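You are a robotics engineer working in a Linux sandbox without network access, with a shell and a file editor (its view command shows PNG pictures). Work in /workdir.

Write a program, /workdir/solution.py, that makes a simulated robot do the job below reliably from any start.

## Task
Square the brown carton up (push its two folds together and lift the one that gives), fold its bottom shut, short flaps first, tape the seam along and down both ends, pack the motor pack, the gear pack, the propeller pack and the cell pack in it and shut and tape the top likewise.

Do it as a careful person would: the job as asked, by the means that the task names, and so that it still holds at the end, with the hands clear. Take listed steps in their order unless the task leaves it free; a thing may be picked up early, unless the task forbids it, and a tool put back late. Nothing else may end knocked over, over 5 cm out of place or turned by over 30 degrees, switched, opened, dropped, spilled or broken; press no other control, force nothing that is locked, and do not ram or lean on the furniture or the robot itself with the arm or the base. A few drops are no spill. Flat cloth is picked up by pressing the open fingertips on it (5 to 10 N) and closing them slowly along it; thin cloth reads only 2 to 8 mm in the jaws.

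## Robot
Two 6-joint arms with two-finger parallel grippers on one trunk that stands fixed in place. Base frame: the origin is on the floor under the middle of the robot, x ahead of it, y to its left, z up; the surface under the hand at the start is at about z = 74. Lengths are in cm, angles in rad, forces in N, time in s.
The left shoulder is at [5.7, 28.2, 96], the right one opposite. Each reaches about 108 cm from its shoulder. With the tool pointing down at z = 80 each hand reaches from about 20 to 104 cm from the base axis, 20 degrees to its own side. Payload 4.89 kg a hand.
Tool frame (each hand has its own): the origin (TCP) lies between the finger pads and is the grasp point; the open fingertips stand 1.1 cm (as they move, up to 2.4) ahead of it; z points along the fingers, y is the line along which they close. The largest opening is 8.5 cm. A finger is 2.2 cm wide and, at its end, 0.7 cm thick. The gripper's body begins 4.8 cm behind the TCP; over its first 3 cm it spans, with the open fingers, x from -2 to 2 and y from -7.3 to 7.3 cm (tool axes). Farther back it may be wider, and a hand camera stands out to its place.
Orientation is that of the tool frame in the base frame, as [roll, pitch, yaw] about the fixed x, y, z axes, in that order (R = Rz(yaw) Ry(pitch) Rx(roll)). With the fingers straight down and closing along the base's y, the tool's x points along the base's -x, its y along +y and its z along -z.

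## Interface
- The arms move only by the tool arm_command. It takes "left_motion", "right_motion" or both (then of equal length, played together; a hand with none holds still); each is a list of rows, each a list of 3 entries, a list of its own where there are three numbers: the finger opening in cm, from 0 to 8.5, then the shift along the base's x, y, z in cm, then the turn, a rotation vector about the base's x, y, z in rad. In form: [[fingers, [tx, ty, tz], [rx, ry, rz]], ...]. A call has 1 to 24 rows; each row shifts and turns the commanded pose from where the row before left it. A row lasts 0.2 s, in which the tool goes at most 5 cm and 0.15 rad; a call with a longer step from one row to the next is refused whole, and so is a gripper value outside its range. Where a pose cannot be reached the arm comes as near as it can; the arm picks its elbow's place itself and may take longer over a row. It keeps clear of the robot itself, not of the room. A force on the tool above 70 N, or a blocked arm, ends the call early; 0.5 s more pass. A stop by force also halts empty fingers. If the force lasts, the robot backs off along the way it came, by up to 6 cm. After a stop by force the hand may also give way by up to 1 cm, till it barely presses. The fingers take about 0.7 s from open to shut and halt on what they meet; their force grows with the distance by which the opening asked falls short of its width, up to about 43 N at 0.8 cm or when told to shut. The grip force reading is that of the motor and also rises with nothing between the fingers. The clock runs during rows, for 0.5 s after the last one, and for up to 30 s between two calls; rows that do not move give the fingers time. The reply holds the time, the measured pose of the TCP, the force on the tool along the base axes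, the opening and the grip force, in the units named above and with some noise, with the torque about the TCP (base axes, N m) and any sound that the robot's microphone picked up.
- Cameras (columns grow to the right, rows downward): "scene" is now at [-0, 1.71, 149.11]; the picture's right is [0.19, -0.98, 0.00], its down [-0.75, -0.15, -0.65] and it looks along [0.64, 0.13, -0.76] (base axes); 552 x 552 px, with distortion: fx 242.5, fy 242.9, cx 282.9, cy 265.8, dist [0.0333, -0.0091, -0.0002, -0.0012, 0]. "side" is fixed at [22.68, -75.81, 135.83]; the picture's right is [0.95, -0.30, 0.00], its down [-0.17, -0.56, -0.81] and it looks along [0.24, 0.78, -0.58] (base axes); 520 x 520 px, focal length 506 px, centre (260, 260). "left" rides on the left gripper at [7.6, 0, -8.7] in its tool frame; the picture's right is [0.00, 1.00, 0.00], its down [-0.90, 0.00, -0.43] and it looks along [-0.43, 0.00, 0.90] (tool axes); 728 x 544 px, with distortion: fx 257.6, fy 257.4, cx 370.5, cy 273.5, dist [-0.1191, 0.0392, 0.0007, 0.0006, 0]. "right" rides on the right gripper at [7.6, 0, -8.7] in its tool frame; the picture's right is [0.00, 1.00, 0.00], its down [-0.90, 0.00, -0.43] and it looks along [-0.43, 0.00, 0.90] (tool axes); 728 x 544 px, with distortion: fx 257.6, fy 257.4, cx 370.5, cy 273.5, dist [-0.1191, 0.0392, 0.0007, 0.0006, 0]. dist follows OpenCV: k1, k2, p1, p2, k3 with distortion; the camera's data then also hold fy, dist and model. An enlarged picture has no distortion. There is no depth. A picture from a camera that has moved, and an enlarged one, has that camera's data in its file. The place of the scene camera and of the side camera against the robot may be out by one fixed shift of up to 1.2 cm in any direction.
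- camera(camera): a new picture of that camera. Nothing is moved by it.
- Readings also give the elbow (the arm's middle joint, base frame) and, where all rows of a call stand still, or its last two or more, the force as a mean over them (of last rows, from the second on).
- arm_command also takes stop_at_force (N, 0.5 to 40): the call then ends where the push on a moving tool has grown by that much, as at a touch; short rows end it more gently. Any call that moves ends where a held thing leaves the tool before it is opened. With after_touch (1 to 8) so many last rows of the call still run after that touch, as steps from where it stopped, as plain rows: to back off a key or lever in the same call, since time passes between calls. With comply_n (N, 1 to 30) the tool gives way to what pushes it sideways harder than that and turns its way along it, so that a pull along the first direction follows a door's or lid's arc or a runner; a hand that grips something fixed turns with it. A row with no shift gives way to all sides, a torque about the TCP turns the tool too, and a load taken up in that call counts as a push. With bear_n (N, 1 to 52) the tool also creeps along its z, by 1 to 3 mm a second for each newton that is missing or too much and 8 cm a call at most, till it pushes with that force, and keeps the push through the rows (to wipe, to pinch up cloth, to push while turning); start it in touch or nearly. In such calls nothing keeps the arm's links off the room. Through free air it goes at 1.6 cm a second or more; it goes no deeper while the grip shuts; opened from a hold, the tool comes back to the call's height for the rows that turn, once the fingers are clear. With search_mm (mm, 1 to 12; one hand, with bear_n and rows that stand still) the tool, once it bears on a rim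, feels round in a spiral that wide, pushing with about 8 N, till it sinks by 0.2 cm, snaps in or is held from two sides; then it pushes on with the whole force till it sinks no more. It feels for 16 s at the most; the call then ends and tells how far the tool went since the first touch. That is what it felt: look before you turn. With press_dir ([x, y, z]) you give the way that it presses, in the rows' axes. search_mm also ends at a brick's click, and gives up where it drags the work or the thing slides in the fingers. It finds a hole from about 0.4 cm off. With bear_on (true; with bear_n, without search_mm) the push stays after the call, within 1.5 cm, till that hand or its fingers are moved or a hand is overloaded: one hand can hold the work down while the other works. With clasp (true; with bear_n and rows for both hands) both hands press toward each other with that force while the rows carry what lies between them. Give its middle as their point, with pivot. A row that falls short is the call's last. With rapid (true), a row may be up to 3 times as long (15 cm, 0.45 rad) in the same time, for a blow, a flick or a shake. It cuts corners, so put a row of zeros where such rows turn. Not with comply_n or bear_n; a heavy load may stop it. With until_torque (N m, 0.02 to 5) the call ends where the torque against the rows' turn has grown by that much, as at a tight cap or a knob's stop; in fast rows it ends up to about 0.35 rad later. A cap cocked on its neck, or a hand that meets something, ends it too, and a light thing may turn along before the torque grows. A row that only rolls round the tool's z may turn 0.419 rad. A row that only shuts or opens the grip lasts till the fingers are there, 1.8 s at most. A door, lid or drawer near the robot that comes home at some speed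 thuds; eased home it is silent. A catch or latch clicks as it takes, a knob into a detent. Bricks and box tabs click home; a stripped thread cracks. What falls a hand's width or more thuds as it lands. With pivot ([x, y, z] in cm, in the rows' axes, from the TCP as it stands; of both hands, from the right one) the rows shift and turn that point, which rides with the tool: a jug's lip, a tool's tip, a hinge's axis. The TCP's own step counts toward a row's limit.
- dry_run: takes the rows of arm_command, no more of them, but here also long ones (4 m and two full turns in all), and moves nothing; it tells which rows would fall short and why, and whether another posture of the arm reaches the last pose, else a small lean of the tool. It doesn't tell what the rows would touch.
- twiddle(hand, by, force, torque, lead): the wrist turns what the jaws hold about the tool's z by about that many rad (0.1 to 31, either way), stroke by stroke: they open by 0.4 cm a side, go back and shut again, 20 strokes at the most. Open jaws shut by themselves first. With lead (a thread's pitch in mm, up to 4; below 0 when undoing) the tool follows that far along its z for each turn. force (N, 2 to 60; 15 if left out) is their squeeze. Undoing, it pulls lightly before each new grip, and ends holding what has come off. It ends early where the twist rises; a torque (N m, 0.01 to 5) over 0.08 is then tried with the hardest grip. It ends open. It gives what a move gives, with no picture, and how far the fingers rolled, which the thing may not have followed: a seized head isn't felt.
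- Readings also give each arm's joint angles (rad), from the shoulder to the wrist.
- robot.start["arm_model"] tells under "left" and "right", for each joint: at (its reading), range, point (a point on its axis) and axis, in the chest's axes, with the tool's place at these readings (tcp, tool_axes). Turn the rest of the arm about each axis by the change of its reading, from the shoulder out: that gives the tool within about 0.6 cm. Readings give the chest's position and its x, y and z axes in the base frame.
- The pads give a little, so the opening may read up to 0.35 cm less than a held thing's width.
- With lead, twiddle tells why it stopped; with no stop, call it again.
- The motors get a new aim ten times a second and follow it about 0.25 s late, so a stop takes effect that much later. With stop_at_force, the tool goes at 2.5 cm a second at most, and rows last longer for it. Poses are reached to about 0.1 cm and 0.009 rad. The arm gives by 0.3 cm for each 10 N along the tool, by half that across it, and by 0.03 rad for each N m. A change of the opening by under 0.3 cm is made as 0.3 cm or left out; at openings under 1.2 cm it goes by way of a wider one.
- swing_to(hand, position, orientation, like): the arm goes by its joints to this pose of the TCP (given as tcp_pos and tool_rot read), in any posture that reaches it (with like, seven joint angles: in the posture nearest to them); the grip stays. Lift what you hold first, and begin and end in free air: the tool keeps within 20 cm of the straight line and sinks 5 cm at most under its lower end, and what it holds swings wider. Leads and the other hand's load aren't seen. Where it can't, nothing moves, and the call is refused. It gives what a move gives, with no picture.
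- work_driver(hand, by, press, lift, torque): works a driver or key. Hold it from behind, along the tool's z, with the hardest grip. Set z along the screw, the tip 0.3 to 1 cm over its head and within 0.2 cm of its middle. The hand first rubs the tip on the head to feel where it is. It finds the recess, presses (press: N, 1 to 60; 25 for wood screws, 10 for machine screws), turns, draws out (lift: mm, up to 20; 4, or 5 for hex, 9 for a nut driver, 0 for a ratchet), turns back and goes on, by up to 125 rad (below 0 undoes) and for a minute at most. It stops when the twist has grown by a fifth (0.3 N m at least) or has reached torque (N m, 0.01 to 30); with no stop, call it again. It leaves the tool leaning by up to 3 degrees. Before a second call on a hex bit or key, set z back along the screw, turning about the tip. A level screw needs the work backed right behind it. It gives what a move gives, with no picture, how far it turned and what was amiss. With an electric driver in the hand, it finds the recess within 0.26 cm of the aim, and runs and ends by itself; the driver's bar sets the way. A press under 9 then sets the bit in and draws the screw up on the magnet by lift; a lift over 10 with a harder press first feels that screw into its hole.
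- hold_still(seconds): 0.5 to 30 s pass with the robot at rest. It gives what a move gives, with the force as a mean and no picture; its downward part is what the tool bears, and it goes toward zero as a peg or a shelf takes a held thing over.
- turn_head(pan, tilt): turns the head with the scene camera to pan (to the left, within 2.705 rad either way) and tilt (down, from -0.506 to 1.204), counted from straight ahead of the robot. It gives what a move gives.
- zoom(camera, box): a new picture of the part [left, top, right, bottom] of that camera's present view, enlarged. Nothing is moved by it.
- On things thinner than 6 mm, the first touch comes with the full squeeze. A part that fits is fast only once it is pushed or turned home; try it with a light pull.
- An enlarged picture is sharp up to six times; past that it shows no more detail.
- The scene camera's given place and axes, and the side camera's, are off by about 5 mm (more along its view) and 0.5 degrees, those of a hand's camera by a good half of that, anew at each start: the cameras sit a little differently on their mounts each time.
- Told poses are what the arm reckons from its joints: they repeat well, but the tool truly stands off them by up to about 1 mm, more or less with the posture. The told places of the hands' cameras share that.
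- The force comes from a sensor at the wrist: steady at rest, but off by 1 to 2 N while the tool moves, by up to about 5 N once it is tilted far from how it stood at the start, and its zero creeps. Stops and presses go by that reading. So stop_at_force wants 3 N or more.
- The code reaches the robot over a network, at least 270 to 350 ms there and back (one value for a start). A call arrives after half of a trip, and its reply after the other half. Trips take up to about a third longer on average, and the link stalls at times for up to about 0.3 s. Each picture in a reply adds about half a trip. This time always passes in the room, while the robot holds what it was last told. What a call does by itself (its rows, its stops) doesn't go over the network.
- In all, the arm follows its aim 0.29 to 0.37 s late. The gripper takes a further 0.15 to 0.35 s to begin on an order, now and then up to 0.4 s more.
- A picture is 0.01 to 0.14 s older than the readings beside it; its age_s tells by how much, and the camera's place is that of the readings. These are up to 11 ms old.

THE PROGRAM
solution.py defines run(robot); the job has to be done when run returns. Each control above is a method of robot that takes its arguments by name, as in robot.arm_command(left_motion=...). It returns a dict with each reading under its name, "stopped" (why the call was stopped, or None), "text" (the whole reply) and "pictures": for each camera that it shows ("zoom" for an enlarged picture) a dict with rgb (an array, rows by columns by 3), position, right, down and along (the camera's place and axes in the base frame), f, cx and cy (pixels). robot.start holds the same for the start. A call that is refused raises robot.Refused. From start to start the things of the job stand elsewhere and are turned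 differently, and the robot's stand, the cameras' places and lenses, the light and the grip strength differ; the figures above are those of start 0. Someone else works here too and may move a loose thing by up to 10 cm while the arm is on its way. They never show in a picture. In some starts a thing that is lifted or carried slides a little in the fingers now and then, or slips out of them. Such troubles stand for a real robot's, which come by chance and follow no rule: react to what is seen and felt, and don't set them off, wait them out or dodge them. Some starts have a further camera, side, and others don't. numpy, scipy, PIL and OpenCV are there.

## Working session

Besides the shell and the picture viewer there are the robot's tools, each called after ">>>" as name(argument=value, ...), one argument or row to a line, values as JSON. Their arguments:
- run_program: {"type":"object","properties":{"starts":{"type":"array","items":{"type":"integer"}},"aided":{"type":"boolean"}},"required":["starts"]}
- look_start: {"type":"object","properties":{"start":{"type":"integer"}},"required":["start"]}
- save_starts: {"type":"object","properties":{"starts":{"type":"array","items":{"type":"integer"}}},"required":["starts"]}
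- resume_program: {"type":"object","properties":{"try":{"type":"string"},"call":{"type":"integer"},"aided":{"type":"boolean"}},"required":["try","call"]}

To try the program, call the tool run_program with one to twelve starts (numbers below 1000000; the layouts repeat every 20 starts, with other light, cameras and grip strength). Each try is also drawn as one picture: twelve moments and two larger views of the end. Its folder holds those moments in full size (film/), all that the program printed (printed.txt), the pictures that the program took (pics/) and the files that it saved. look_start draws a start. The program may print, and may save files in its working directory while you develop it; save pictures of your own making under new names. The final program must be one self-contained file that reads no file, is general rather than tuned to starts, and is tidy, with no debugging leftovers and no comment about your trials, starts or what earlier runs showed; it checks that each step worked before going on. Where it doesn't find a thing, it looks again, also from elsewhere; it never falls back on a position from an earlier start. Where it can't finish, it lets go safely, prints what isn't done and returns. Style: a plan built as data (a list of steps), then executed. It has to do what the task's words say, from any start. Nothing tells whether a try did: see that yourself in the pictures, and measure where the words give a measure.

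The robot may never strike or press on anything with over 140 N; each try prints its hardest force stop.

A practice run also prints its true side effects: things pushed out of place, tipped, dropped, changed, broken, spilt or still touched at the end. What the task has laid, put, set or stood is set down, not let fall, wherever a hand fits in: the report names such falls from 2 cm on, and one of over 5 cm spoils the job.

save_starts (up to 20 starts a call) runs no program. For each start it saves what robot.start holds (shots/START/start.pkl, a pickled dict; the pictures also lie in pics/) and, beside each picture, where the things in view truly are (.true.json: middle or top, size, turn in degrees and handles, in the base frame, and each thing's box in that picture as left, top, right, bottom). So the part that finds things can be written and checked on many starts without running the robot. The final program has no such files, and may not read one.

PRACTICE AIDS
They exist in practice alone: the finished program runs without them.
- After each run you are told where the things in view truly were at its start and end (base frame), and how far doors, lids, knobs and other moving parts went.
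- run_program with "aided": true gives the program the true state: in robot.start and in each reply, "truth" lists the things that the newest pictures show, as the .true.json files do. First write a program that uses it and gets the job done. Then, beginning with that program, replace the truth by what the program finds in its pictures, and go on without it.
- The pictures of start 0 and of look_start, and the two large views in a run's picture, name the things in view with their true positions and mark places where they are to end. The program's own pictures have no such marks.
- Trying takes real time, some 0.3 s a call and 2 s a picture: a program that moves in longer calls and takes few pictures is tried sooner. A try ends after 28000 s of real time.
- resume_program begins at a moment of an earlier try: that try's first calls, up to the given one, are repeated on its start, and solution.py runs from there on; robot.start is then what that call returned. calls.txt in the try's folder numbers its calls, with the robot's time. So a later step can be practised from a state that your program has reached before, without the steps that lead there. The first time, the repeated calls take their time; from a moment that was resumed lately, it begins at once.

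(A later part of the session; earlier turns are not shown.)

```bash
cd /workdir; ls; wc -l src/*; ls backup; cat src/a_core*
```

```text
backup
dev
pics
runs
shots
solution.py
src
start0
   445 src/a_core.py
   404 src/b_sight.py
   311 src/c_ways.py
   930 src/d_job.py
    71 src/e_plan.py
  2161 total
src_060
src_066
src_070
src_073
src_076
"""Square up a flat carton, tape its bottom shut, pack it, and tape its top shut.

Lengths are in cm and forces in N, in the robot's base frame. Angles are in degrees, those
of the joints in rad. A pose is a 4 x 4 matrix. A key is a hand's pose with its finger
opening. A leg gives keys to one hand or to both, which then pass them together.
"""
import math
from contextlib import suppress

import cv2
import numpy as np
from scipy.spatial.transform import Rotation

HANDS = ("left", "right")
X, Y, Z = np.eye(3)
TABLE, TABLE_SIZE = 74.0, (81, 142)


class Failure(Exception):
    """A step did not work."""


class Slip(Failure):
    """What a hand held has left its fingers."""


# ------------------------------------------------------------------ geometry

def sin(degrees):
    return math.sin(math.radians(degrees))


def cos(degrees):
    return math.cos(math.radians(degrees))


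def vec(*values):
    return np.array(values, float)


def unit(v):
    return v / np.linalg.norm(v, axis=-1, keepdims=True)


def dot(a, b):
    return (a * b).sum(-1)


def cross(a, b):
    return a[..., [1, 2, 0]] * b[..., [2, 0, 1]] - a[..., [2, 0, 1]] * b[..., [1, 2, 0]]


def shift(x=0.0, y=0.0, z=0.0):
    pose = np.eye(4)
    pose[:3, 3] = x, y, z
    return pose


def spin(axis, degrees):
    """The pose that is turned about "x", "y" or "z"."""
    i, j = {"x": (1, 2), "y": (2, 0), "z": (0, 1)}[axis]
    pose = np.eye(4)
    pose[i, i] = pose[j, j] = cos(degrees)
    pose[j, i], pose[i, j] = sin(degrees), -sin(degrees)
    return pose


def place(x, y, yaw):
    """A level pose on the table."""
    return shift(x, y, TABLE) @ spin("z", yaw)


def yaw_of(pose):
    return math.degrees(math.atan2(pose[1, 0], pose[0, 0]))


def spot_of(pose):
    return vec(pose[0, 3], pose[1, 3], yaw_of(pose))


def carried(pose, points):
    return points @ pose[:3, :3].T + pose[:3, 3]


def difference(start, end):
    """The shift and the rotation vector that lead from one pose to another."""
    return end[:3, 3] - start[:3, 3], Rotation.from_matrix(end[:3, :3] @ start[:3, :3].T).as_rotvec()


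def moved(pose, by, turn):
    result = shift(*(pose[:3, 3] + by))
    result[:3, :3] = Rotation.from_rotvec(turn).as_matrix() @ pose[:3, :3]
    return result


def apart(pose, other, radius):
    """How far points at that radius move between two poses."""
    by, turn = difference(pose, other)
    return np.linalg.norm(by) + radius * np.linalg.norm(turn)


def about(point, turn):
    """The same turn, about that point."""
    return shift(*point) @ turn @ shift(*-np.asarray(point))


def raised(key, height):
    return shift(z=height) @ key[0], key[1]


def backed(key, distance):
    return key[0] @ shift(z=-distance), key[1]


def finger_reach(opening):
    """How far the fingertips stand ahead of the TCP."""
    return math.sqrt(5.7 ** 2 - (opening / 2 - 0.5) ** 2) - 3.28


def leaning(bearing, lean):
    """Fingers down, with the camera toward the bearing and the hand leaning that way."""
    return spin("z", bearing) @ spin("y", lean) @ spin("x", 180)


def touching(frame, point, attitude, opening, x=0.0, y=0.0):
    """The key that puts the spot (x, y) of the fingertips on a point given in the frame."""
    return frame @ shift(*point) @ attitude @ shift(-x, -y, -finger_reach(opening)), opening


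# ------------------------------------------------------------------ the arms' model

SIDE = {"left": -1, "right": 1}
UPPER_ARM, FOREARM, OFFSET, WRIST, TOOL = 42.5, 39.2, 13.4, 10.0, 24.2
JOINT_LOW = vec(-2.9, -0.7, 0.25, -1.05, 0.3, -2.95)
JOINT_HIGH = vec(2.9, 1.9, 2.75, 4.6, 2.84, 2.95)


def shoulder(hand):
    return vec(6, -42 * SIDE[hand], 96)


def arm_plane(hand, pan):
    """The level direction in which the arm points, and the one to which its links stand off."""
    ahead = np.stack([np.cos(pan), np.sin(pan), 0 * pan], -1)
    return ahead, SIDE[hand] * cross(Z, ahead)


def joints_for(hand, poses):
    """Joint angles for tool poses; the elbow's angle goes below zero out of reach."""
    side, x, z = SIDE[hand], poses[:, :3, 0], poses[:, :3, 2]
    wrist = poses[:, :3, 3] - TOOL * z - shoulder(hand)
    pan = np.arctan2(wrist[:, 1], wrist[:, 0])
    pan -= side * np.arcsin(np.minimum(1, OFFSET / np.hypot(wrist[:, 0], wrist[:, 1])))
    ahead, aside = arm_plane(hand, pan)
    link = unit(side * cross(z, aside))
    out, up = dot(wrist - WRIST * link, ahead), (wrist - WRIST * link)[:, 2]
    stretch = (out ** 2 + up ** 2 - UPPER_ARM ** 2 - FOREARM ** 2) / (2 * UPPER_ARM * FOREARM)
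    elbow = np.arccos(np.clip(stretch, -1, 1)) - np.maximum(0, stretch - 1)
    lift = np.arctan2(out, up) - np.arctan2(FOREARM * np.sin(elbow), UPPER_ARM + FOREARM * np.cos(elbow))
    pitch = (lift + elbow + np.arctan2(link[:, 2], dot(link, ahead)) + 1.34) % (2 * np.pi) - 1.34
    roll = side * np.arctan2(dot(cross(-link, x), z), dot(-link, x))
    return np.stack([side * pan, lift, elbow, pitch, np.arccos(np.clip(dot(z, aside), -1, 1)), roll], -1)


def skeleton(hand, joints):
    """The tool poses at these joint angles, and the arm's links as (from, to, radius, balls)."""
    side = SIDE[hand]
    pan, lift, elbow, pitch, bend, roll = joints.T[:, :, None]
    ahead, aside = arm_plane(hand, side * pan[:, 0])
    base = shoulder(hand) + 0 * ahead
    middle = base + UPPER_ARM * (ahead * np.sin(lift) + Z * np.cos(lift))
    end = middle + FOREARM * (ahead * np.sin(lift + elbow) + Z * np.cos(lift + elbow))
    link = ahead * np.cos(pitch - lift - elbow) + Z * np.sin(pitch - lift - elbow)
    wrist = end + OFFSET * aside + WRIST * link
    z = aside * np.cos(bend) + side * cross(aside, link) * np.sin(bend)
    x = -link * np.cos(roll) - side * cross(z, link) * np.sin(roll)
    poses = np.tile(np.eye(4), (len(joints), 1, 1))
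    poses[:, :3] = np.stack([x, cross(z, x), z, wrist + TOOL * z], -1)
    links = [(base - 12 * Z, base + 2 * Z, 8.0, 3),
             (base + 14 * aside, middle + 14 * aside, 6.0, 8),
             (middle + 2 * aside, end + aside, 4.5, 8),
             (end - aside, end + OFFSET * aside, 4.5, 3),
             (wrist - 5 * link, wrist, 4.5, 2),
             (wrist + 4 * z, wrist + 15.5 * z, 4.2, 4)]
    return poses, links


UPPER_BALLS = 11
WRIST_BALLS = 19
SHYNESS = np.repeat([3.6, 1.2, 1.6, 1.0], [11, 8, 3, 2])    # how far the robot keeps its other parts off these balls
HAND_BALLS = np.array([[8.3, 0, -9.8, 2.3], [-3.4, 0, -10, 2.3], [0, 5.2, -8.5, 1.8], [0, -5.2, -8.5, 1.8],
                       [0, 1.3, -4, 1.5], [0, -1.3, -4, 1.5], [0, 0.3, 0.3, 1.1], [0, -0.3, 0.3, 1.1]])
FINGER_SIGNS = vec(0, 0, 0, 0, 1, -1, 1, -1)
NO_LOAD = np.zeros((0, 4))


def balls_of(hand, joints, openings, load):
    """Centres and radii of balls that cover the arm, its hand and what the hand holds."""
    poses, links = skeleton(hand, joints)
    centres = [a[:, None] + (b - a)[:, None] * np.linspace(0, 1, n)[:, None] for a, b, _, n in links]
    radii = [np.full(n, radius) for _, _, radius, n in links]
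    local = np.tile(np.vstack([HAND_BALLS, load])[:, :3], (len(joints), 1, 1))
    local[:, :len(HAND_BALLS), 1] += np.outer(openings / 2, FINGER_SIGNS)
    centres.append(local @ poses[:, :3, :3].transpose(0, 2, 1) + poses[:, None, :3, 3])
    return np.concatenate(centres, 1), np.concatenate(radii + [HAND_BALLS[:, 3], load[:, 3]])


def gaps(centres, radii, other_centres, other_radii):
    """For each moment, the least gap between two sets of balls."""
    square = (dot(centres, centres)[:, :, None] + dot(other_centres, other_centres)[:, None]
              - 2 * centres @ other_centres.transpose(0, 2, 1))
    return (np.sqrt(np.abs(square)) - radii[:, None] - other_radii).min((1, 2))


# ------------------------------------------------------------------ room to move

def solid(frame, faces):
    """A convex body, from its faces (outward normal, a point on it) in a frame."""
    normals = unit(np.array([normal for normal, _ in faces], float)) @ frame[:3, :3].T
    return normals, dot(normals, carried(frame, np.array([point for _, point in faces], float)))


def block(frame, length, width, height, depth=100):
    return solid(frame, [(s * axis, s * axis * size / 2) for s in (1, -1) for axis, size in ((X, length), (Y, width))]
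                 + [(Z, Z * height), (-Z, -Z * depth)])


def container(frame, length, width, height, point):
    """Its walls for a point that lies between them, else its whole bulk."""
    if distance_to([block(frame, length, width, 100)], point) > 0:
        return [block(frame, length, width, height)]
    return [solid(frame, [(-s * axis, s * axis * (size / 2 - 0.5)), (Z, Z * height)])
            for s in (1, -1) for axis, size in ((X, length), (Y, width))]


def distance_to(bodies, points):
    return np.min([(points @ normals.T - offsets).max(-1) for normals, offsets in bodies], 0)


ROBOT_BODY = [block(shift(0, 0, 0), 34, 130, 80), block(shift(-4, 0, 0), 20, 16, 160)]


def clearance(joints, openings, loads, bodies, hands=HANDS):
    """For each kind of limit and each moment, the arms' room; a rad of a joint counts as 20 cm."""
    room, shy = [], {}
    for hand in HANDS:
        centres, radii = balls_of(hand, joints[hand], openings[hand], loads[hand])
        shy[hand] = centres, radii + np.pad(SHYNESS, (0, len(radii) - len(SHYNESS)))
        if hand in hands:
            lower, radii = centres[:, WRIST_BALLS:], radii[WRIST_BALLS:]
            room += [20 * np.minimum(joints[hand] - JOINT_LOW, JOINT_HIGH - joints[hand]).min(1),
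                     gaps(lower, radii, centres[:, :UPPER_BALLS], shy[hand][1][:UPPER_BALLS]),
                     (distance_to(bodies + ROBOT_BODY, lower) - radii).min(1),
                     (lower[:, radii > 1.2, 2] - radii[radii > 1.2] - TABLE).min(1) + 1.5]
    room.append(gaps(*shy["left"], *shy["right"]))
    return np.array(room)


def moments(legs, keys):
    """Both hands' keys at each key of the legs; a hand without keys stays where it is."""
    keys, track = dict(keys), {hand: [] for hand in HANDS}
    for leg in legs:
        for i in range(max(map(len, leg.values()))):
            keys.update({hand: way[min(i, len(way) - 1)] for hand, way in leg.items()})
            for hand in HANDS:
                track[hand].append(keys[hand])
    return track


def room_along(legs, keys, bodies, loads=None):
    """The room along legs that begin from the keys, as one number for each kind of limit."""
    track = moments(legs, keys)
    joints = {hand: joints_for(hand, np.array([pose for pose, _ in track[hand]])) for hand in HANDS}
    openings = {hand: np.array([opening for _, opening in track[hand]], float) for hand in HANDS}
    loads = {hand: (loads or {}).get(hand, NO_LOAD) for hand in HANDS}
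    return clearance(joints, openings, loads, bodies, [hand for hand in HANDS if any(hand in leg for leg in legs)]).min(1)


def merit(room):
    """Scarce room weighs heavily, plenty of it hardly counts."""
    return -np.log(np.exp(-np.maximum(room, -50) / 1.5).sum() + 0.02) * 1.5


def search(room_of, usual, spread, rounds=8, batch=40):
    """Settings near the usual ones that leave the most room, and the least room they leave."""
    rng = np.random.default_rng(0)
    usual, spread = np.array(usual, float), np.array(spread, float)
    tried, middle, width = [], usual, spread
    for _ in range(rounds):
        for settings in [middle, *(middle + width * rng.normal(size=(batch, len(usual))))]:
            settings = np.clip(settings, usual - 2 * spread, usual + 2 * spread)
            room = room_of(*settings)
            tried.append((merit(room) - 0.1 * (((settings - usual) / spread) ** 2).sum(), room.min(), settings))
        tried.sort(key=lambda entry: -entry[0])
        best = np.array([settings for _, _, settings in tried[:8]])
        middle, width = best.mean(0), best.std(0) * 1.2 + 0.04 * spread
    return tried[0][2], tried[0][1]


# ------------------------------------------------------------------ moving

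class Arms:
    """Moves the hands through keys and keeps the newest readings."""

    def __init__(self, robot):
        self.robot, self.reading, self.sounds = robot, robot.start, []
        self.keys = {hand: (self.pose(hand), min(8.5, max(0.0, self.width(hand)))) for hand in HANDS}
        self.loads = {hand: NO_LOAD for hand in HANDS}

    def pose(self, hand):
        pose = shift(*self.reading[hand + "_tcp_pos"])
        pose[:3, :3] = Rotation.from_euler("xyz", self.reading[hand + "_tool_rot"]).as_matrix()
        return pose

    def width(self, hand):
        return self.reading[hand + "_gripper_width"]

    def force(self, hand):
        return np.array(self.reading[hand + "_wrist_force"], float)

    def holds(self, hand):
        return len(self.loads[hand]) > 0

    def take(self, reading):
        self.reading = reading
        for line in reading["text"].splitlines():
            if line.startswith("heard:"):
                self.sounds += line[6:].replace(",", " ").split()

    def resume_from_reading(self, hands):
        for hand in hands:
            self.keys[hand] = self.pose(hand), self.keys[hand][1]

    def rows_for(self, leg, step, turn):
        """The leg cut into keys that lie at most a step and a turn apart."""
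        rows, last = {hand: [] for hand in leg}, {hand: self.keys[hand] for hand in leg}
        for i in range(max(map(len, leg.values()))):
            goal = {hand: way[min(i, len(way) - 1)] for hand, way in leg.items()}
            ways = {hand: difference(last[hand][0], goal[hand][0]) for hand in leg}
            count = max(1, *(math.ceil(max(np.linalg.norm(by) / step, np.linalg.norm(twist) / turn) - 1e-6)
                             for by, twist in ways.values()))
            for hand, (by, twist) in ways.items():
                rows[hand] += [(moved(last[hand][0], by * k / count, twist * k / count), goal[hand][1])
                               for k in range(1, count + 1)]
            last = goal
        return rows

    def follow(self, leg, step=3.0, turn=0.12, **options):
        """Plays a leg in straight lines. Tells whether it was stopped by a touch that was asked for."""
        rows = self.rows_for(leg, step, turn)
        done, total, repeated = 0, len(rows[next(iter(leg))]), []
        while done < total:
            motions = {}
            for hand in leg:
                motions[hand + "_motion"] = motion = []
                for key in rows[hand][done:done + 24]:
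                    by, twist = difference(self.keys[hand][0], key[0])
                    by, twist = by / max(1, np.linalg.norm(by) / 4.99), twist / max(1, np.linalg.norm(twist) / 0.149)
                    motion.append([float(key[1]), by.tolist(), twist.tolist()])
                    self.keys[hand] = moved(self.keys[hand][0], by, twist), key[1]
            self.take(self.robot.arm_command(**motions, **options))
            stopped = self.reading["stopped"]
            if stopped:
                self.resume_from_reading(HANDS)
            for hand in leg:
                if self.holds(hand) and self.width(hand) < self.keys[hand][1] + 0.15:
                    self.loads[hand] = NO_LOAD
                    raise Slip(f"what the {hand} hand held has slipped out")
            if not stopped:
                done += 24
            elif "left the tool" in stopped:
                row = done + int(stopped.split()[3]) - 1
                done = row + (repeated.count(row) > 1)
                repeated.append(row)
            elif "stop_at_force" in options:
                return True
            else:
                raise Failure("a move was " + stopped)
        for hand in leg:
            by, twist = difference(self.keys[hand][0], self.pose(hand))
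            if np.linalg.norm(by) > 2.0 or np.linalg.norm(twist) > 0.15:
                self.resume_from_reading(leg)
                raise Failure(f"the {hand} hand fell short of its way")
        return False

    def follow_gently(self, leg, step, force=25):
        if self.follow(leg, step, stop_at_force=force):
            raise Failure("a hand met something hard")

    def grip(self, hand, opening):
        self.follow({hand: [(self.keys[hand][0], opening)]})

    def release(self, hand, opening):
        self.loads[hand] = NO_LOAD
        self.grip(hand, opening)

    def press(self, hand, force, unloaded, least=2.5):
        """Lowers or lifts a hand till it bears down with about this force, or with the least on what gives way."""
        for _ in range(6):
            missing = force - (self.force(hand) - unloaded)[2]
            if abs(missing) < 1.2:
                return
            self.follow({hand: [raised(self.keys[hand], -np.clip(missing / 30, -0.3, 0.3))]})
        if force - missing < least:
            raise Failure(f"the {hand} hand found nothing to press on")

    def room_on(self, stops, openings, bodies, hands):
        """The joint angles along straight ways from stop to stop, and the room at each of them."""
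        counts = [int(max(np.abs(stops[hand][i + 1] - stops[hand][i]).max() for hand in HANDS) / 0.06) + 1
                  for i in range(len(stops["left"]) - 1)]
        joints = {hand: np.vstack([np.linspace(a, b, n + 1)[1:] for a, b, n in zip(stops[hand], stops[hand][1:], counts)])
                  for hand in HANDS}
        openings = {hand: np.full(sum(counts), openings[hand]) for hand in HANDS}
        return joints, clearance(joints, openings, self.loads, bodies, hands).min(0)

    def travel(self, goals, bodies, step=4.5, turn=0.14):
        """Takes hands through free air to their goal keys, by a detour where one is needed."""
        rng = np.random.default_rng(1)
        ends = {hand: joints_for(hand, np.array([self.keys[hand][0], goals.get(hand, self.keys[hand])[0]]))
                for hand in HANDS}
        if any(ends[hand][1, 2] < 0.05 for hand in goals):
            raise Failure("the place is out of reach")
        openings = {hand: goals.get(hand, self.keys[hand])[1] for hand in HANDS}
        at_ends = clearance(ends, {hand: np.full(2, openings[hand]) for hand in HANDS}, self.loads, bodies, goals).min(0)
        best = None
        for attempt in range(600):
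            stops = {hand: list(ends[hand]) for hand in HANDS}
            for share in () if attempt == 0 else (0.5,) if attempt < 120 else (0.2, 0.8):
                for hand in HANDS:
                    via = ends[hand][0] + (ends[hand][1] - ends[hand][0]) * (share + rng.uniform(-0.2, 0.2))
                    detour = rng.normal([0, -0.15, 0, 0, 0, 0], 0.2) * rng.uniform(0.2, 1 + attempt / 300)
                    stops[hand].insert(-1, via + detour * (hand in goals))
            joints, room = self.room_on(stops, openings, bodies, goals)
            gone = np.arange(len(room))
            wanted = np.minimum(3.0, np.minimum(at_ends[0] + 0.25 * gone, at_ends[1] + 0.25 * gone[::-1]) - 0.3)
            cost = len(room) + 40 * max(0, (wanted - room).max())
            if (room > np.minimum(wanted, 0.7)).all() and (best is None or cost < best[0]):
                best = cost, joints, cost == len(room)
            if best and (attempt == 0 and best[2] or attempt in (119, 299)):
                break
        if best is None:
            raise Failure("no free way for the arms")
        self.follow({hand: [(pose, openings[hand]) for pose in skeleton(hand, best[1][hand])[0]] for hand in goals},
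                    step, turn)
        self.resume_from_reading(goals)
```

```bash
cd /workdir; cat src/c_ways*
```

```text
# ------------------------------------------------------------------ the hands' ways
#
# The carton's frame lies on the table under its middle, with x along its long walls, toward
# the left hand. The left hand works on the +x and +y sides, the right hand on the other two.

END = {"left": 1, "right": -1}
HALF_LENGTH, HALF_WIDTH, BOARD, FLAP = 10.5, 7.5, 0.35, 7.5
SHORT_HINGE, LONG_HINGE = 4.2, 4.55
LYING, BOTTOM_UP, UPRIGHT = 7.85, 12.15, 4.73    # the height of the walls' middle
OPEN = 8.5


def between(start, end, share):
    """A level pose on the way from one to another."""
    a, b = spot_of(start), spot_of(end)
    b[2] = a[2] + (b[2] - a[2] + 180) % 360 - 180
    return place(*(a + (b - a) * share))


def sliding_legs(start, end, attitudes):
    """Both hands press on the flat carton and draw it over the table. Each has a bearing and a lean."""
    def both(*stations):
        return {hand: [touching(shift(*carried(pose, vec(8 * END[hand], 0, z))), (0, 0, 0), leaning(bearing, lean), 0, 1.1)
                       for pose, z in stations] for hand, bearing, lean in zip(HANDS, attitudes[::2], attitudes[1::2])}

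    return {"above": both((start, 9)), "near": both((start, 2.5)), "down": both((start, 2 * BOARD)),
            "slide": both(*((between(start, end, share), 2 * BOARD - 0.2) for share in np.linspace(0, 1, 7))),
            "leave": both((end, 9))}


def squaring_legs(flat, lean):
    """The left hand backs the fold that stays; a finger of the right one lifts the fold that gives."""
    def left(x, z, tilt=0):
        return touching(flat, (x, 0, z), leaning(0, tilt), 6, -1.1)

    def right(x, z, yaw=0):
        attitude = spin("z", -yaw) @ spin("x", lean + (15 - lean) * yaw / 180) @ leaning(180, 0)
        return touching(flat, (x, -0.4, z), attitude, 7.5, -1.1, -3.75)

    def staying_fold(angle):
        return 18.1 - 15 * min(1, 1 - cos(angle))

    def giving_fold(angle, stays_at):
        below = 0.1 + 0.9 * np.clip(angle / 45 - 1, 0, 1)
        x = stays_at - 21.2 - 0.5 * sin(angle) - 15 * cos(angle) + min(0, below * cos(angle) / sin(angle))
        return x, 15 * sin(angle) - below

    lift = {"left": [], "right": []}
    for angle, squeeze, tilt, yaw in ((6, 1.2, 0, 0), (10, 1.0, 0, 0), (15, 0.75, 0, 0), (20, 0.45, 0, 0),
                                      (30, 0.2, 0, 0), (45, 0, 0, 0), (55, 0, 5, 0), (60, 0, 10, 30),
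                                      (65, 0, 15, 60), (70, 0, 20, 90), (80, 0, 28, 90), (90, 0, 35, 90),
                                      (98, 0, 43, 90), (110, 0, 45, 90)):
        height = 0.25 + 2.2 * sin(tilt)
        slope = height * cos(angle) / sin(angle) if tilt else 0
        x, z = giving_fold(angle, staying_fold(angle))
        lift["left"].append(left(staying_fold(angle) - squeeze - slope, height, tilt))
        lift["right"].append(right(x + squeeze, z, yaw))
    low = 0.25 + 0.65 * sin(lean)
    return {"above": {"left": [left(19.3, 9)], "right": [right(-19.3, 9)]},
            "down": {"left": [left(19.3, 0.25)], "right": [right(-19.3, low)]},
            "squeeze": {"left": [left(16.8, 0.25)], "right": [right(-16.8, low)]},
            "lift": {hand: keys[:5] for hand, keys in lift.items()},
            "raise": {hand: keys[5:] for hand, keys in lift.items()},
            "make room": {"left": [left(6.1, 2.5, 45), left(13, 9, 40), left(23, 18, 15)]},
            "overbend": {"right": [right(*giving_fold(*at), 90) for at in ((118, 4.5), (126, 6), (134, 8), (136, 10.8))]},
            "ease": {"right": [right(*giving_fold(angle, 10.5), 90) for angle in np.linspace(132, 96, 10)]
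                     + [right(-11, 16, 90), right(-15, 22, 90)]}}


def clasp_key(hand, body, gap, lean, swing):
    """Two fingertips at an end wall of the carton, whose body frame lies in the walls' middle."""
    attitude = spin("x", swing) @ leaning(90 - 90 * END[hand], lean)
    return touching(body, (END[hand] * (HALF_LENGTH + gap), 0, 0), attitude, 6, -1.1)


def carry_bodies(start, end):
    """The body frames through which the carton is lifted, rolled about its length and set down."""
    roll = 90 * (end.turns - start.turns)

    def body(share):
        frame = spin("x", roll * share)
        lowest = carried(frame, start.outline())[:, 2].min()
        return between(start.pose, end.pose, share) @ shift(z=2.5 - lowest) @ frame

    return ([start.pose @ shift(z=start.height)] + [body(share) for share in np.linspace(0, 1, 10 if roll else 4)]
            + [end.pose @ shift(z=end.height + 0.1) @ spin("x", roll)])


def carry_legs(bodies, grips):
    """The grips are each hand's lean off its end wall, and its swing about the carton's length halfway."""
    roll = math.degrees(math.atan2(bodies[-1][2, 1], bodies[-1][2, 2]))

    def both(*stations):
        return {hand: [clasp_key(hand, body, gap, lean, swing - roll / 2) for body, gap in stations]
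                for hand, lean, swing in zip(HANDS, grips[::2], grips[1::2])}

    def off(leg):
        return {hand: [backed(keys[0], 7)] for hand, keys in leg.items()}

    return {"above": off(both((bodies[0], 4))), "beside": both((bodies[0], 4)), "near": both((bodies[0], 0.8)),
            "clasp": both((bodies[0], 0)), "carry": both(*((body, 0) for body in bodies[1:])),
            "let go": both((bodies[-1], 1.5)), "leave": off(both((bodies[-1], 4)))}


def short_flap_legs(carton, height):
    """Both hands fold the short flaps, pushing along one line so that the carton does not turn.

    The open left hand then rights itself, which puts a finger on each flap.
    """
    hinges = carton @ shift(z=height + SHORT_HINGE)

    def point(hand, angle, off, y=-2.0, radius=5.8):
        return END[hand] * (HALF_LENGTH - radius * sin(angle) + off * cos(angle)), y, radius * cos(angle) + off * sin(angle)

    def left(angle, y=-2.0, tilt=35, lean=0, press=0.0):
        off = 0.2 + 0.35 * abs(cos(angle + tilt)) + 1.1 * sin(lean) - press
        return touching(hinges, point("left", angle, off, y), spin("y", tilt) @ leaning(90, lean), OPEN, y=OPEN / 2 + 0.35)

    def right(angle, press=0.0):
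        off = 0.2 + 1.1 * abs(cos(angle + 35)) - press
        return touching(hinges, point("right", angle, off), leaning(195, 35), 0)

    angles = (0, 14, 28, 42, 56, 70, 84)
    return {"above": {"left": [raised(left(-18), 7)], "right": [raised(right(-18), 7)]},
            "down": {"left": [left(-18)], "right": [right(-18)]},
            "fold": {"left": [left(angle) for angle in angles] + [left(88)],
                     "right": [right(angle) for angle in angles] + [right(90, 0.4)]},
            "take over": {"left": [left(88, 0.5, 24, 4), left(88, 2.2, 10, 12), left(90, 2.2, 0, 12, 0.35)]},
            "leave": {"right": [backed(right(90), 4), raised(backed(right(90), 14), 4)]}}


def spreading_legs(carton, height, spread):
    """The hands bend the long flaps outward, in case those lean into the short flaps' way."""
    hinges = carton @ shift(z=height + LONG_HINGE)

    def both(*stations):
        return {hand: [touching(hinges, (0, END[hand] * y, z), leaning(90 * END[hand], 25), 0) for y, z in stations]
                for hand in HANDS}

    return {"above": both((6, 13)), "down": both((3.5, 5.7)), "spread": both((7.4 + spread, 5.2)),
            "leave": both((5, 5.7), (8, 13))}


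def long_flap_legs(carton, height, right_lean=42, left_lean=42, yaw=-30):
    """A flap is led round by its edge, pressed toward its hinge, so that the carton does not slide.

    The left hand keeps the short flaps down till the first long one covers them, and ends with
    a finger on each long flap.
    """
    hinges = carton @ shift(z=height + LONG_HINGE)

    def key(hand, angle, radius, lean, x=0.0, off=0.2):
        along, opening, bearing, finger = (-9, 7, 90 + yaw, -3.8) if hand == "left" else (6, 4, -90, 0)
        y = HALF_WIDTH - radius * sin(angle) + off * cos(angle)
        point = along, END[hand] * y, radius * cos(angle) + off * sin(angle)
        return touching(hinges, point, leaning(bearing, lean), opening, x, finger)

    def near(hand):
        return [key(hand, 0, 12, 25, off=3.5), key(hand, 0, 8.7, 25, off=1.1)]

    def by_edge(hand, lean):
        return [key(hand, angle, 7.71 - press, 25 + (lean - 25) * share) for angle, press, share in (
            (0, 0.35, 0), (6, 0.35, 0), (12, 0.35, 0), (20, 0.3, 0.1), (30, 0.25, 0.3), (40, 0.2, 0.6), (50, 0.1, 0.9))]

    def by_face(hand, lean, radius):
        keys = [key(hand, angle, at, lean, 1.1) for angle, at in ((58, 6.2), (72, 3.1 + radius / 2), (85, radius))]
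        return keys + [key(hand, 90, radius, lean, 1.1, -0.2)]

    short_hold = touching(hinges, (0, 3, 11), leaning(90, 12), OPEN, 1.1)
    pressed = by_face("right", right_lean, 4.5)[-1]
    return {"first above": {"right": near("right")[:1]},
            "first": {"right": near("right")[1:] + by_edge("right", right_lean)},
            "make room": {"left": [short_hold, near("left")[0]]},
            "first down": {"right": by_face("right", right_lean, 4.5)},
            "second": {"left": near("left")[1:] + by_edge("left", left_lean) + by_face("left", left_lean, 5.6)},
            "leave": {"right": [raised(pressed, 2), raised(backed(pressed, 8), 5)]}}


def packing_key(carton, end, height, across=5.2):
    """The left hand with a pack of this width, so high above the floor at one end of the carton."""
    pose, _ = touching(carton, (4.6 * end, 0, 2 * BOARD + height + 1), leaning(90 + 90 * end, 0), across)
    return pose, across - 0.4


GUN_AXIS, ROLLER, ROLLER_RADIUS = 2.9, (23.55, -3.35), 1.2
GUN_BALLS = np.array([[-4.3, 0, GUN_AXIS, 1.9], [-1, 0, GUN_AXIS, 1.9], [19.5, -1, GUN_AXIS, 2.9], [23, -2.5, GUN_AXIS, 2.7]]
                     + [[*middle, 2.9] for middle in ring((13.05, 2.65, GUN_AXIS), 2.9, 6)])
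TAPE_LEG = 5.8
WALL = HALF_LENGTH + BOARD / 2 + ROLLER_RADIUS


def gun_grasp(lean, back=0.0, side=0, turn=0):
    """The hand's pose in the gun's frame: on the handle, so far back from the roll, leaning away from it.

    The side is an angle about the handle. The hand's turn about itself is 0, or 180 for the camera toward the roll.
    """
    return (shift(5.3 - 1.8 * sin(lean) - back, 0, GUN_AXIS) @ spin("x", side) @ leaning(180, lean)
            @ spin("z", turn) @ shift(z=-0.6))


def standing_keys(gun, grasp, draw, turn):
    """The gun is stood up, so that it hangs from the fingers. Its nose stays just off the table meanwhile."""
    return [(gun @ shift(4.5 - draw * share, 0, 0.8 + 20.3 * sin(72 * share)) @ spin("z", turn * share)
             @ spin("y", 72 * share) @ shift(-4.5) @ grasp, 0.0) for share in np.linspace(0, 1, 9)]


def taping_key(top, grasp, x, z, pitch):
    """The roller's axis at (x, z) of the carton's top frame, the handle so steeply ahead of it."""
    gun = top @ shift(x, 0, z) @ spin("y", pitch) @ spin("x", 90) @ shift(-ROLLER[0], -ROLLER[1], -GUN_AXIS)
    return gun @ grasp, 0.0


def seam_hold_key(top):
    """The left hand with a finger on each long flap, at the seam's far end."""
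    return touching(top, (-9, 1.9, 0), leaning(60, 42), 7, 1.1, -3.8)


def lane_hold_key(top):
    """The left hand on the flap beside the tape's lane."""
    return touching(top, (-3, 6.2, 0), leaning(90, 40), 6, 1.1)


def taping_outline(top, grasp):
    """The taping in a few keys, for planning."""
    rolling = [(14, 4, 87), (13, -TAPE_LEG, 95), (WALL, 0.5, 95), (6, 1.2, 86)]
    ending = [(-3, 1.2, 70), (-10.9, 1.2, 45), (-WALL, -0.3, 35), (-WALL, -TAPE_LEG, 35),
              (-WALL - 2, -TAPE_LEG, 53), (-WALL - 3, 4, 55)]
    return [{"left": [hold(top)], "right": [taping_key(top, grasp, *at) for at in stations]}
            for hold, stations in ((seam_hold_key, rolling), (lane_hold_key, rolling[-1:] + ending))]


def top_of(carton, height):
    return carton @ shift(z=height + LONG_HINGE + BOARD / 2)


def gun_laying_keys(rest, grasp):
    """The keys that bring the gun down right side up, by whichever side it is held.

    Held by its edge, it is let go aslant. Held from below, it turns in the fingers while its nose bears on the table.
    """
    x, y, z = grasp[:3, 2]
    if z > 0.2:
        pads, turn = carried(grasp, 0.6 * Z), 135 - math.degrees(math.asin(x))
        return [(rest @ about((24.4, 0, 0), spin("y", 55 - 55 * share)) @ about(pads, spin("y", turn * share)) @ grasp, 0.0)
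                for share in np.linspace(0, 1, 7)]
    aslant = spin("x", -28 * np.sign(round(y, 1)))
    return [(rest @ shift(z=-carried(aslant, FALLEN_LOOKS[GUN].points)[:, 2].min()) @ aslant @ grasp, 0.0)]


def hand_for(name):
    return "right" if name == GUN else "left"


def spans(name, grasp):
    """A thing's size along the hand's x, between its fingers and along them."""
    return SIZES[name] @ abs(grasp[:3, :3])


def openings(name, grasp):
    """The fingers' opening round a thing, and the one that is asked for to hold it."""
    across = spans(name, grasp)[1]
    return (6.0, 0.0) if name == GUN else (min(OPEN, across + 1.6), across - 0.4)


def grasps_of(name, pose):
    """The hand's poses in a thing's frame for taking it by the side that is up."""
    if name == GUN:
        up = {side: (pose @ spin("x", side))[2, 2] for side in (0, 90, 180, -90)}
        return [gun_grasp(lean, back, side, turn) for side in up if up[side] > 0.6 * max(up.values())
                for lean in (-5, 12, 32, 52) for turn in (0, 180) for back in ((6.5,) if side == 180 else (0.5, 4))]
    grasps = []
    for turn in sorted(Rotation.create_group("O"), key=lambda turn: pose[2, :3] @ turn.apply(Z))[:4]:
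        attitude = moved(shift(), 0, turn.as_rotvec())
        along, across, height = spans(name, attitude)
        if across < 7.6 and along > min(across, height):
            grasps.append(attitude @ shift(z=min(height - 1, 3) - height / 2 - finger_reach(across)))
    return grasps


def load_of(name, grasp):
    """Balls that cover a thing, in the frame of the hand that holds it."""
    balls = GUN_BALLS if name == GUN else np.array([[x, 0, 0, 2.4] for x in (-2, 2)])
    return np.column_stack([carried(np.linalg.inv(grasp), balls[:, :3]), balls[:, 3]])


def gun_bodies(gun):
    """Its roll, its nose and its handle."""
    roll = [(normal, normal * 5.3) for normal in ring((0, 0, 0), 1, 8)] + [(Z, Z * 5.8), (-Z, -Z * 0.2)]
    return [solid(gun @ shift(13.05, 2.65), roll), block(gun @ shift(21, -1.5), 8, 7, 5.6, 0.2),
            block(gun @ shift(1), 14, 3, 4.5, 0.2)]


def pack_body(name, pose):
    length, width, height = SIZES[name]
    return block(pose, length, width, height / 2, height / 2)


def leaflet_body(leaflet):
    return solid(leaflet, [((-26.5, 0, 13.4), (0, 0, 0)), ((26.5, 0, 6), (20, 0, 0)), (Y, Y * 21), (-Y, -Y * 21),
                           (Z, Z * 26.5), (-X, (0, 0, 0))])


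def wall_bodies(table):
    """Walls may stand right behind the table and at its right end."""
    return [solid(table, [(-X, X * TABLE_SIZE[0] / 2)]), solid(table, [(Y, -Y * TABLE_SIZE[1] / 2)])]


BODIES = {"table": wall_bodies, "leaflet": lambda pose: [leaflet_body(pose)], GUN: gun_bodies,
          "tray": lambda pose: [block(pose, 19, 25, 3.8)]}
```

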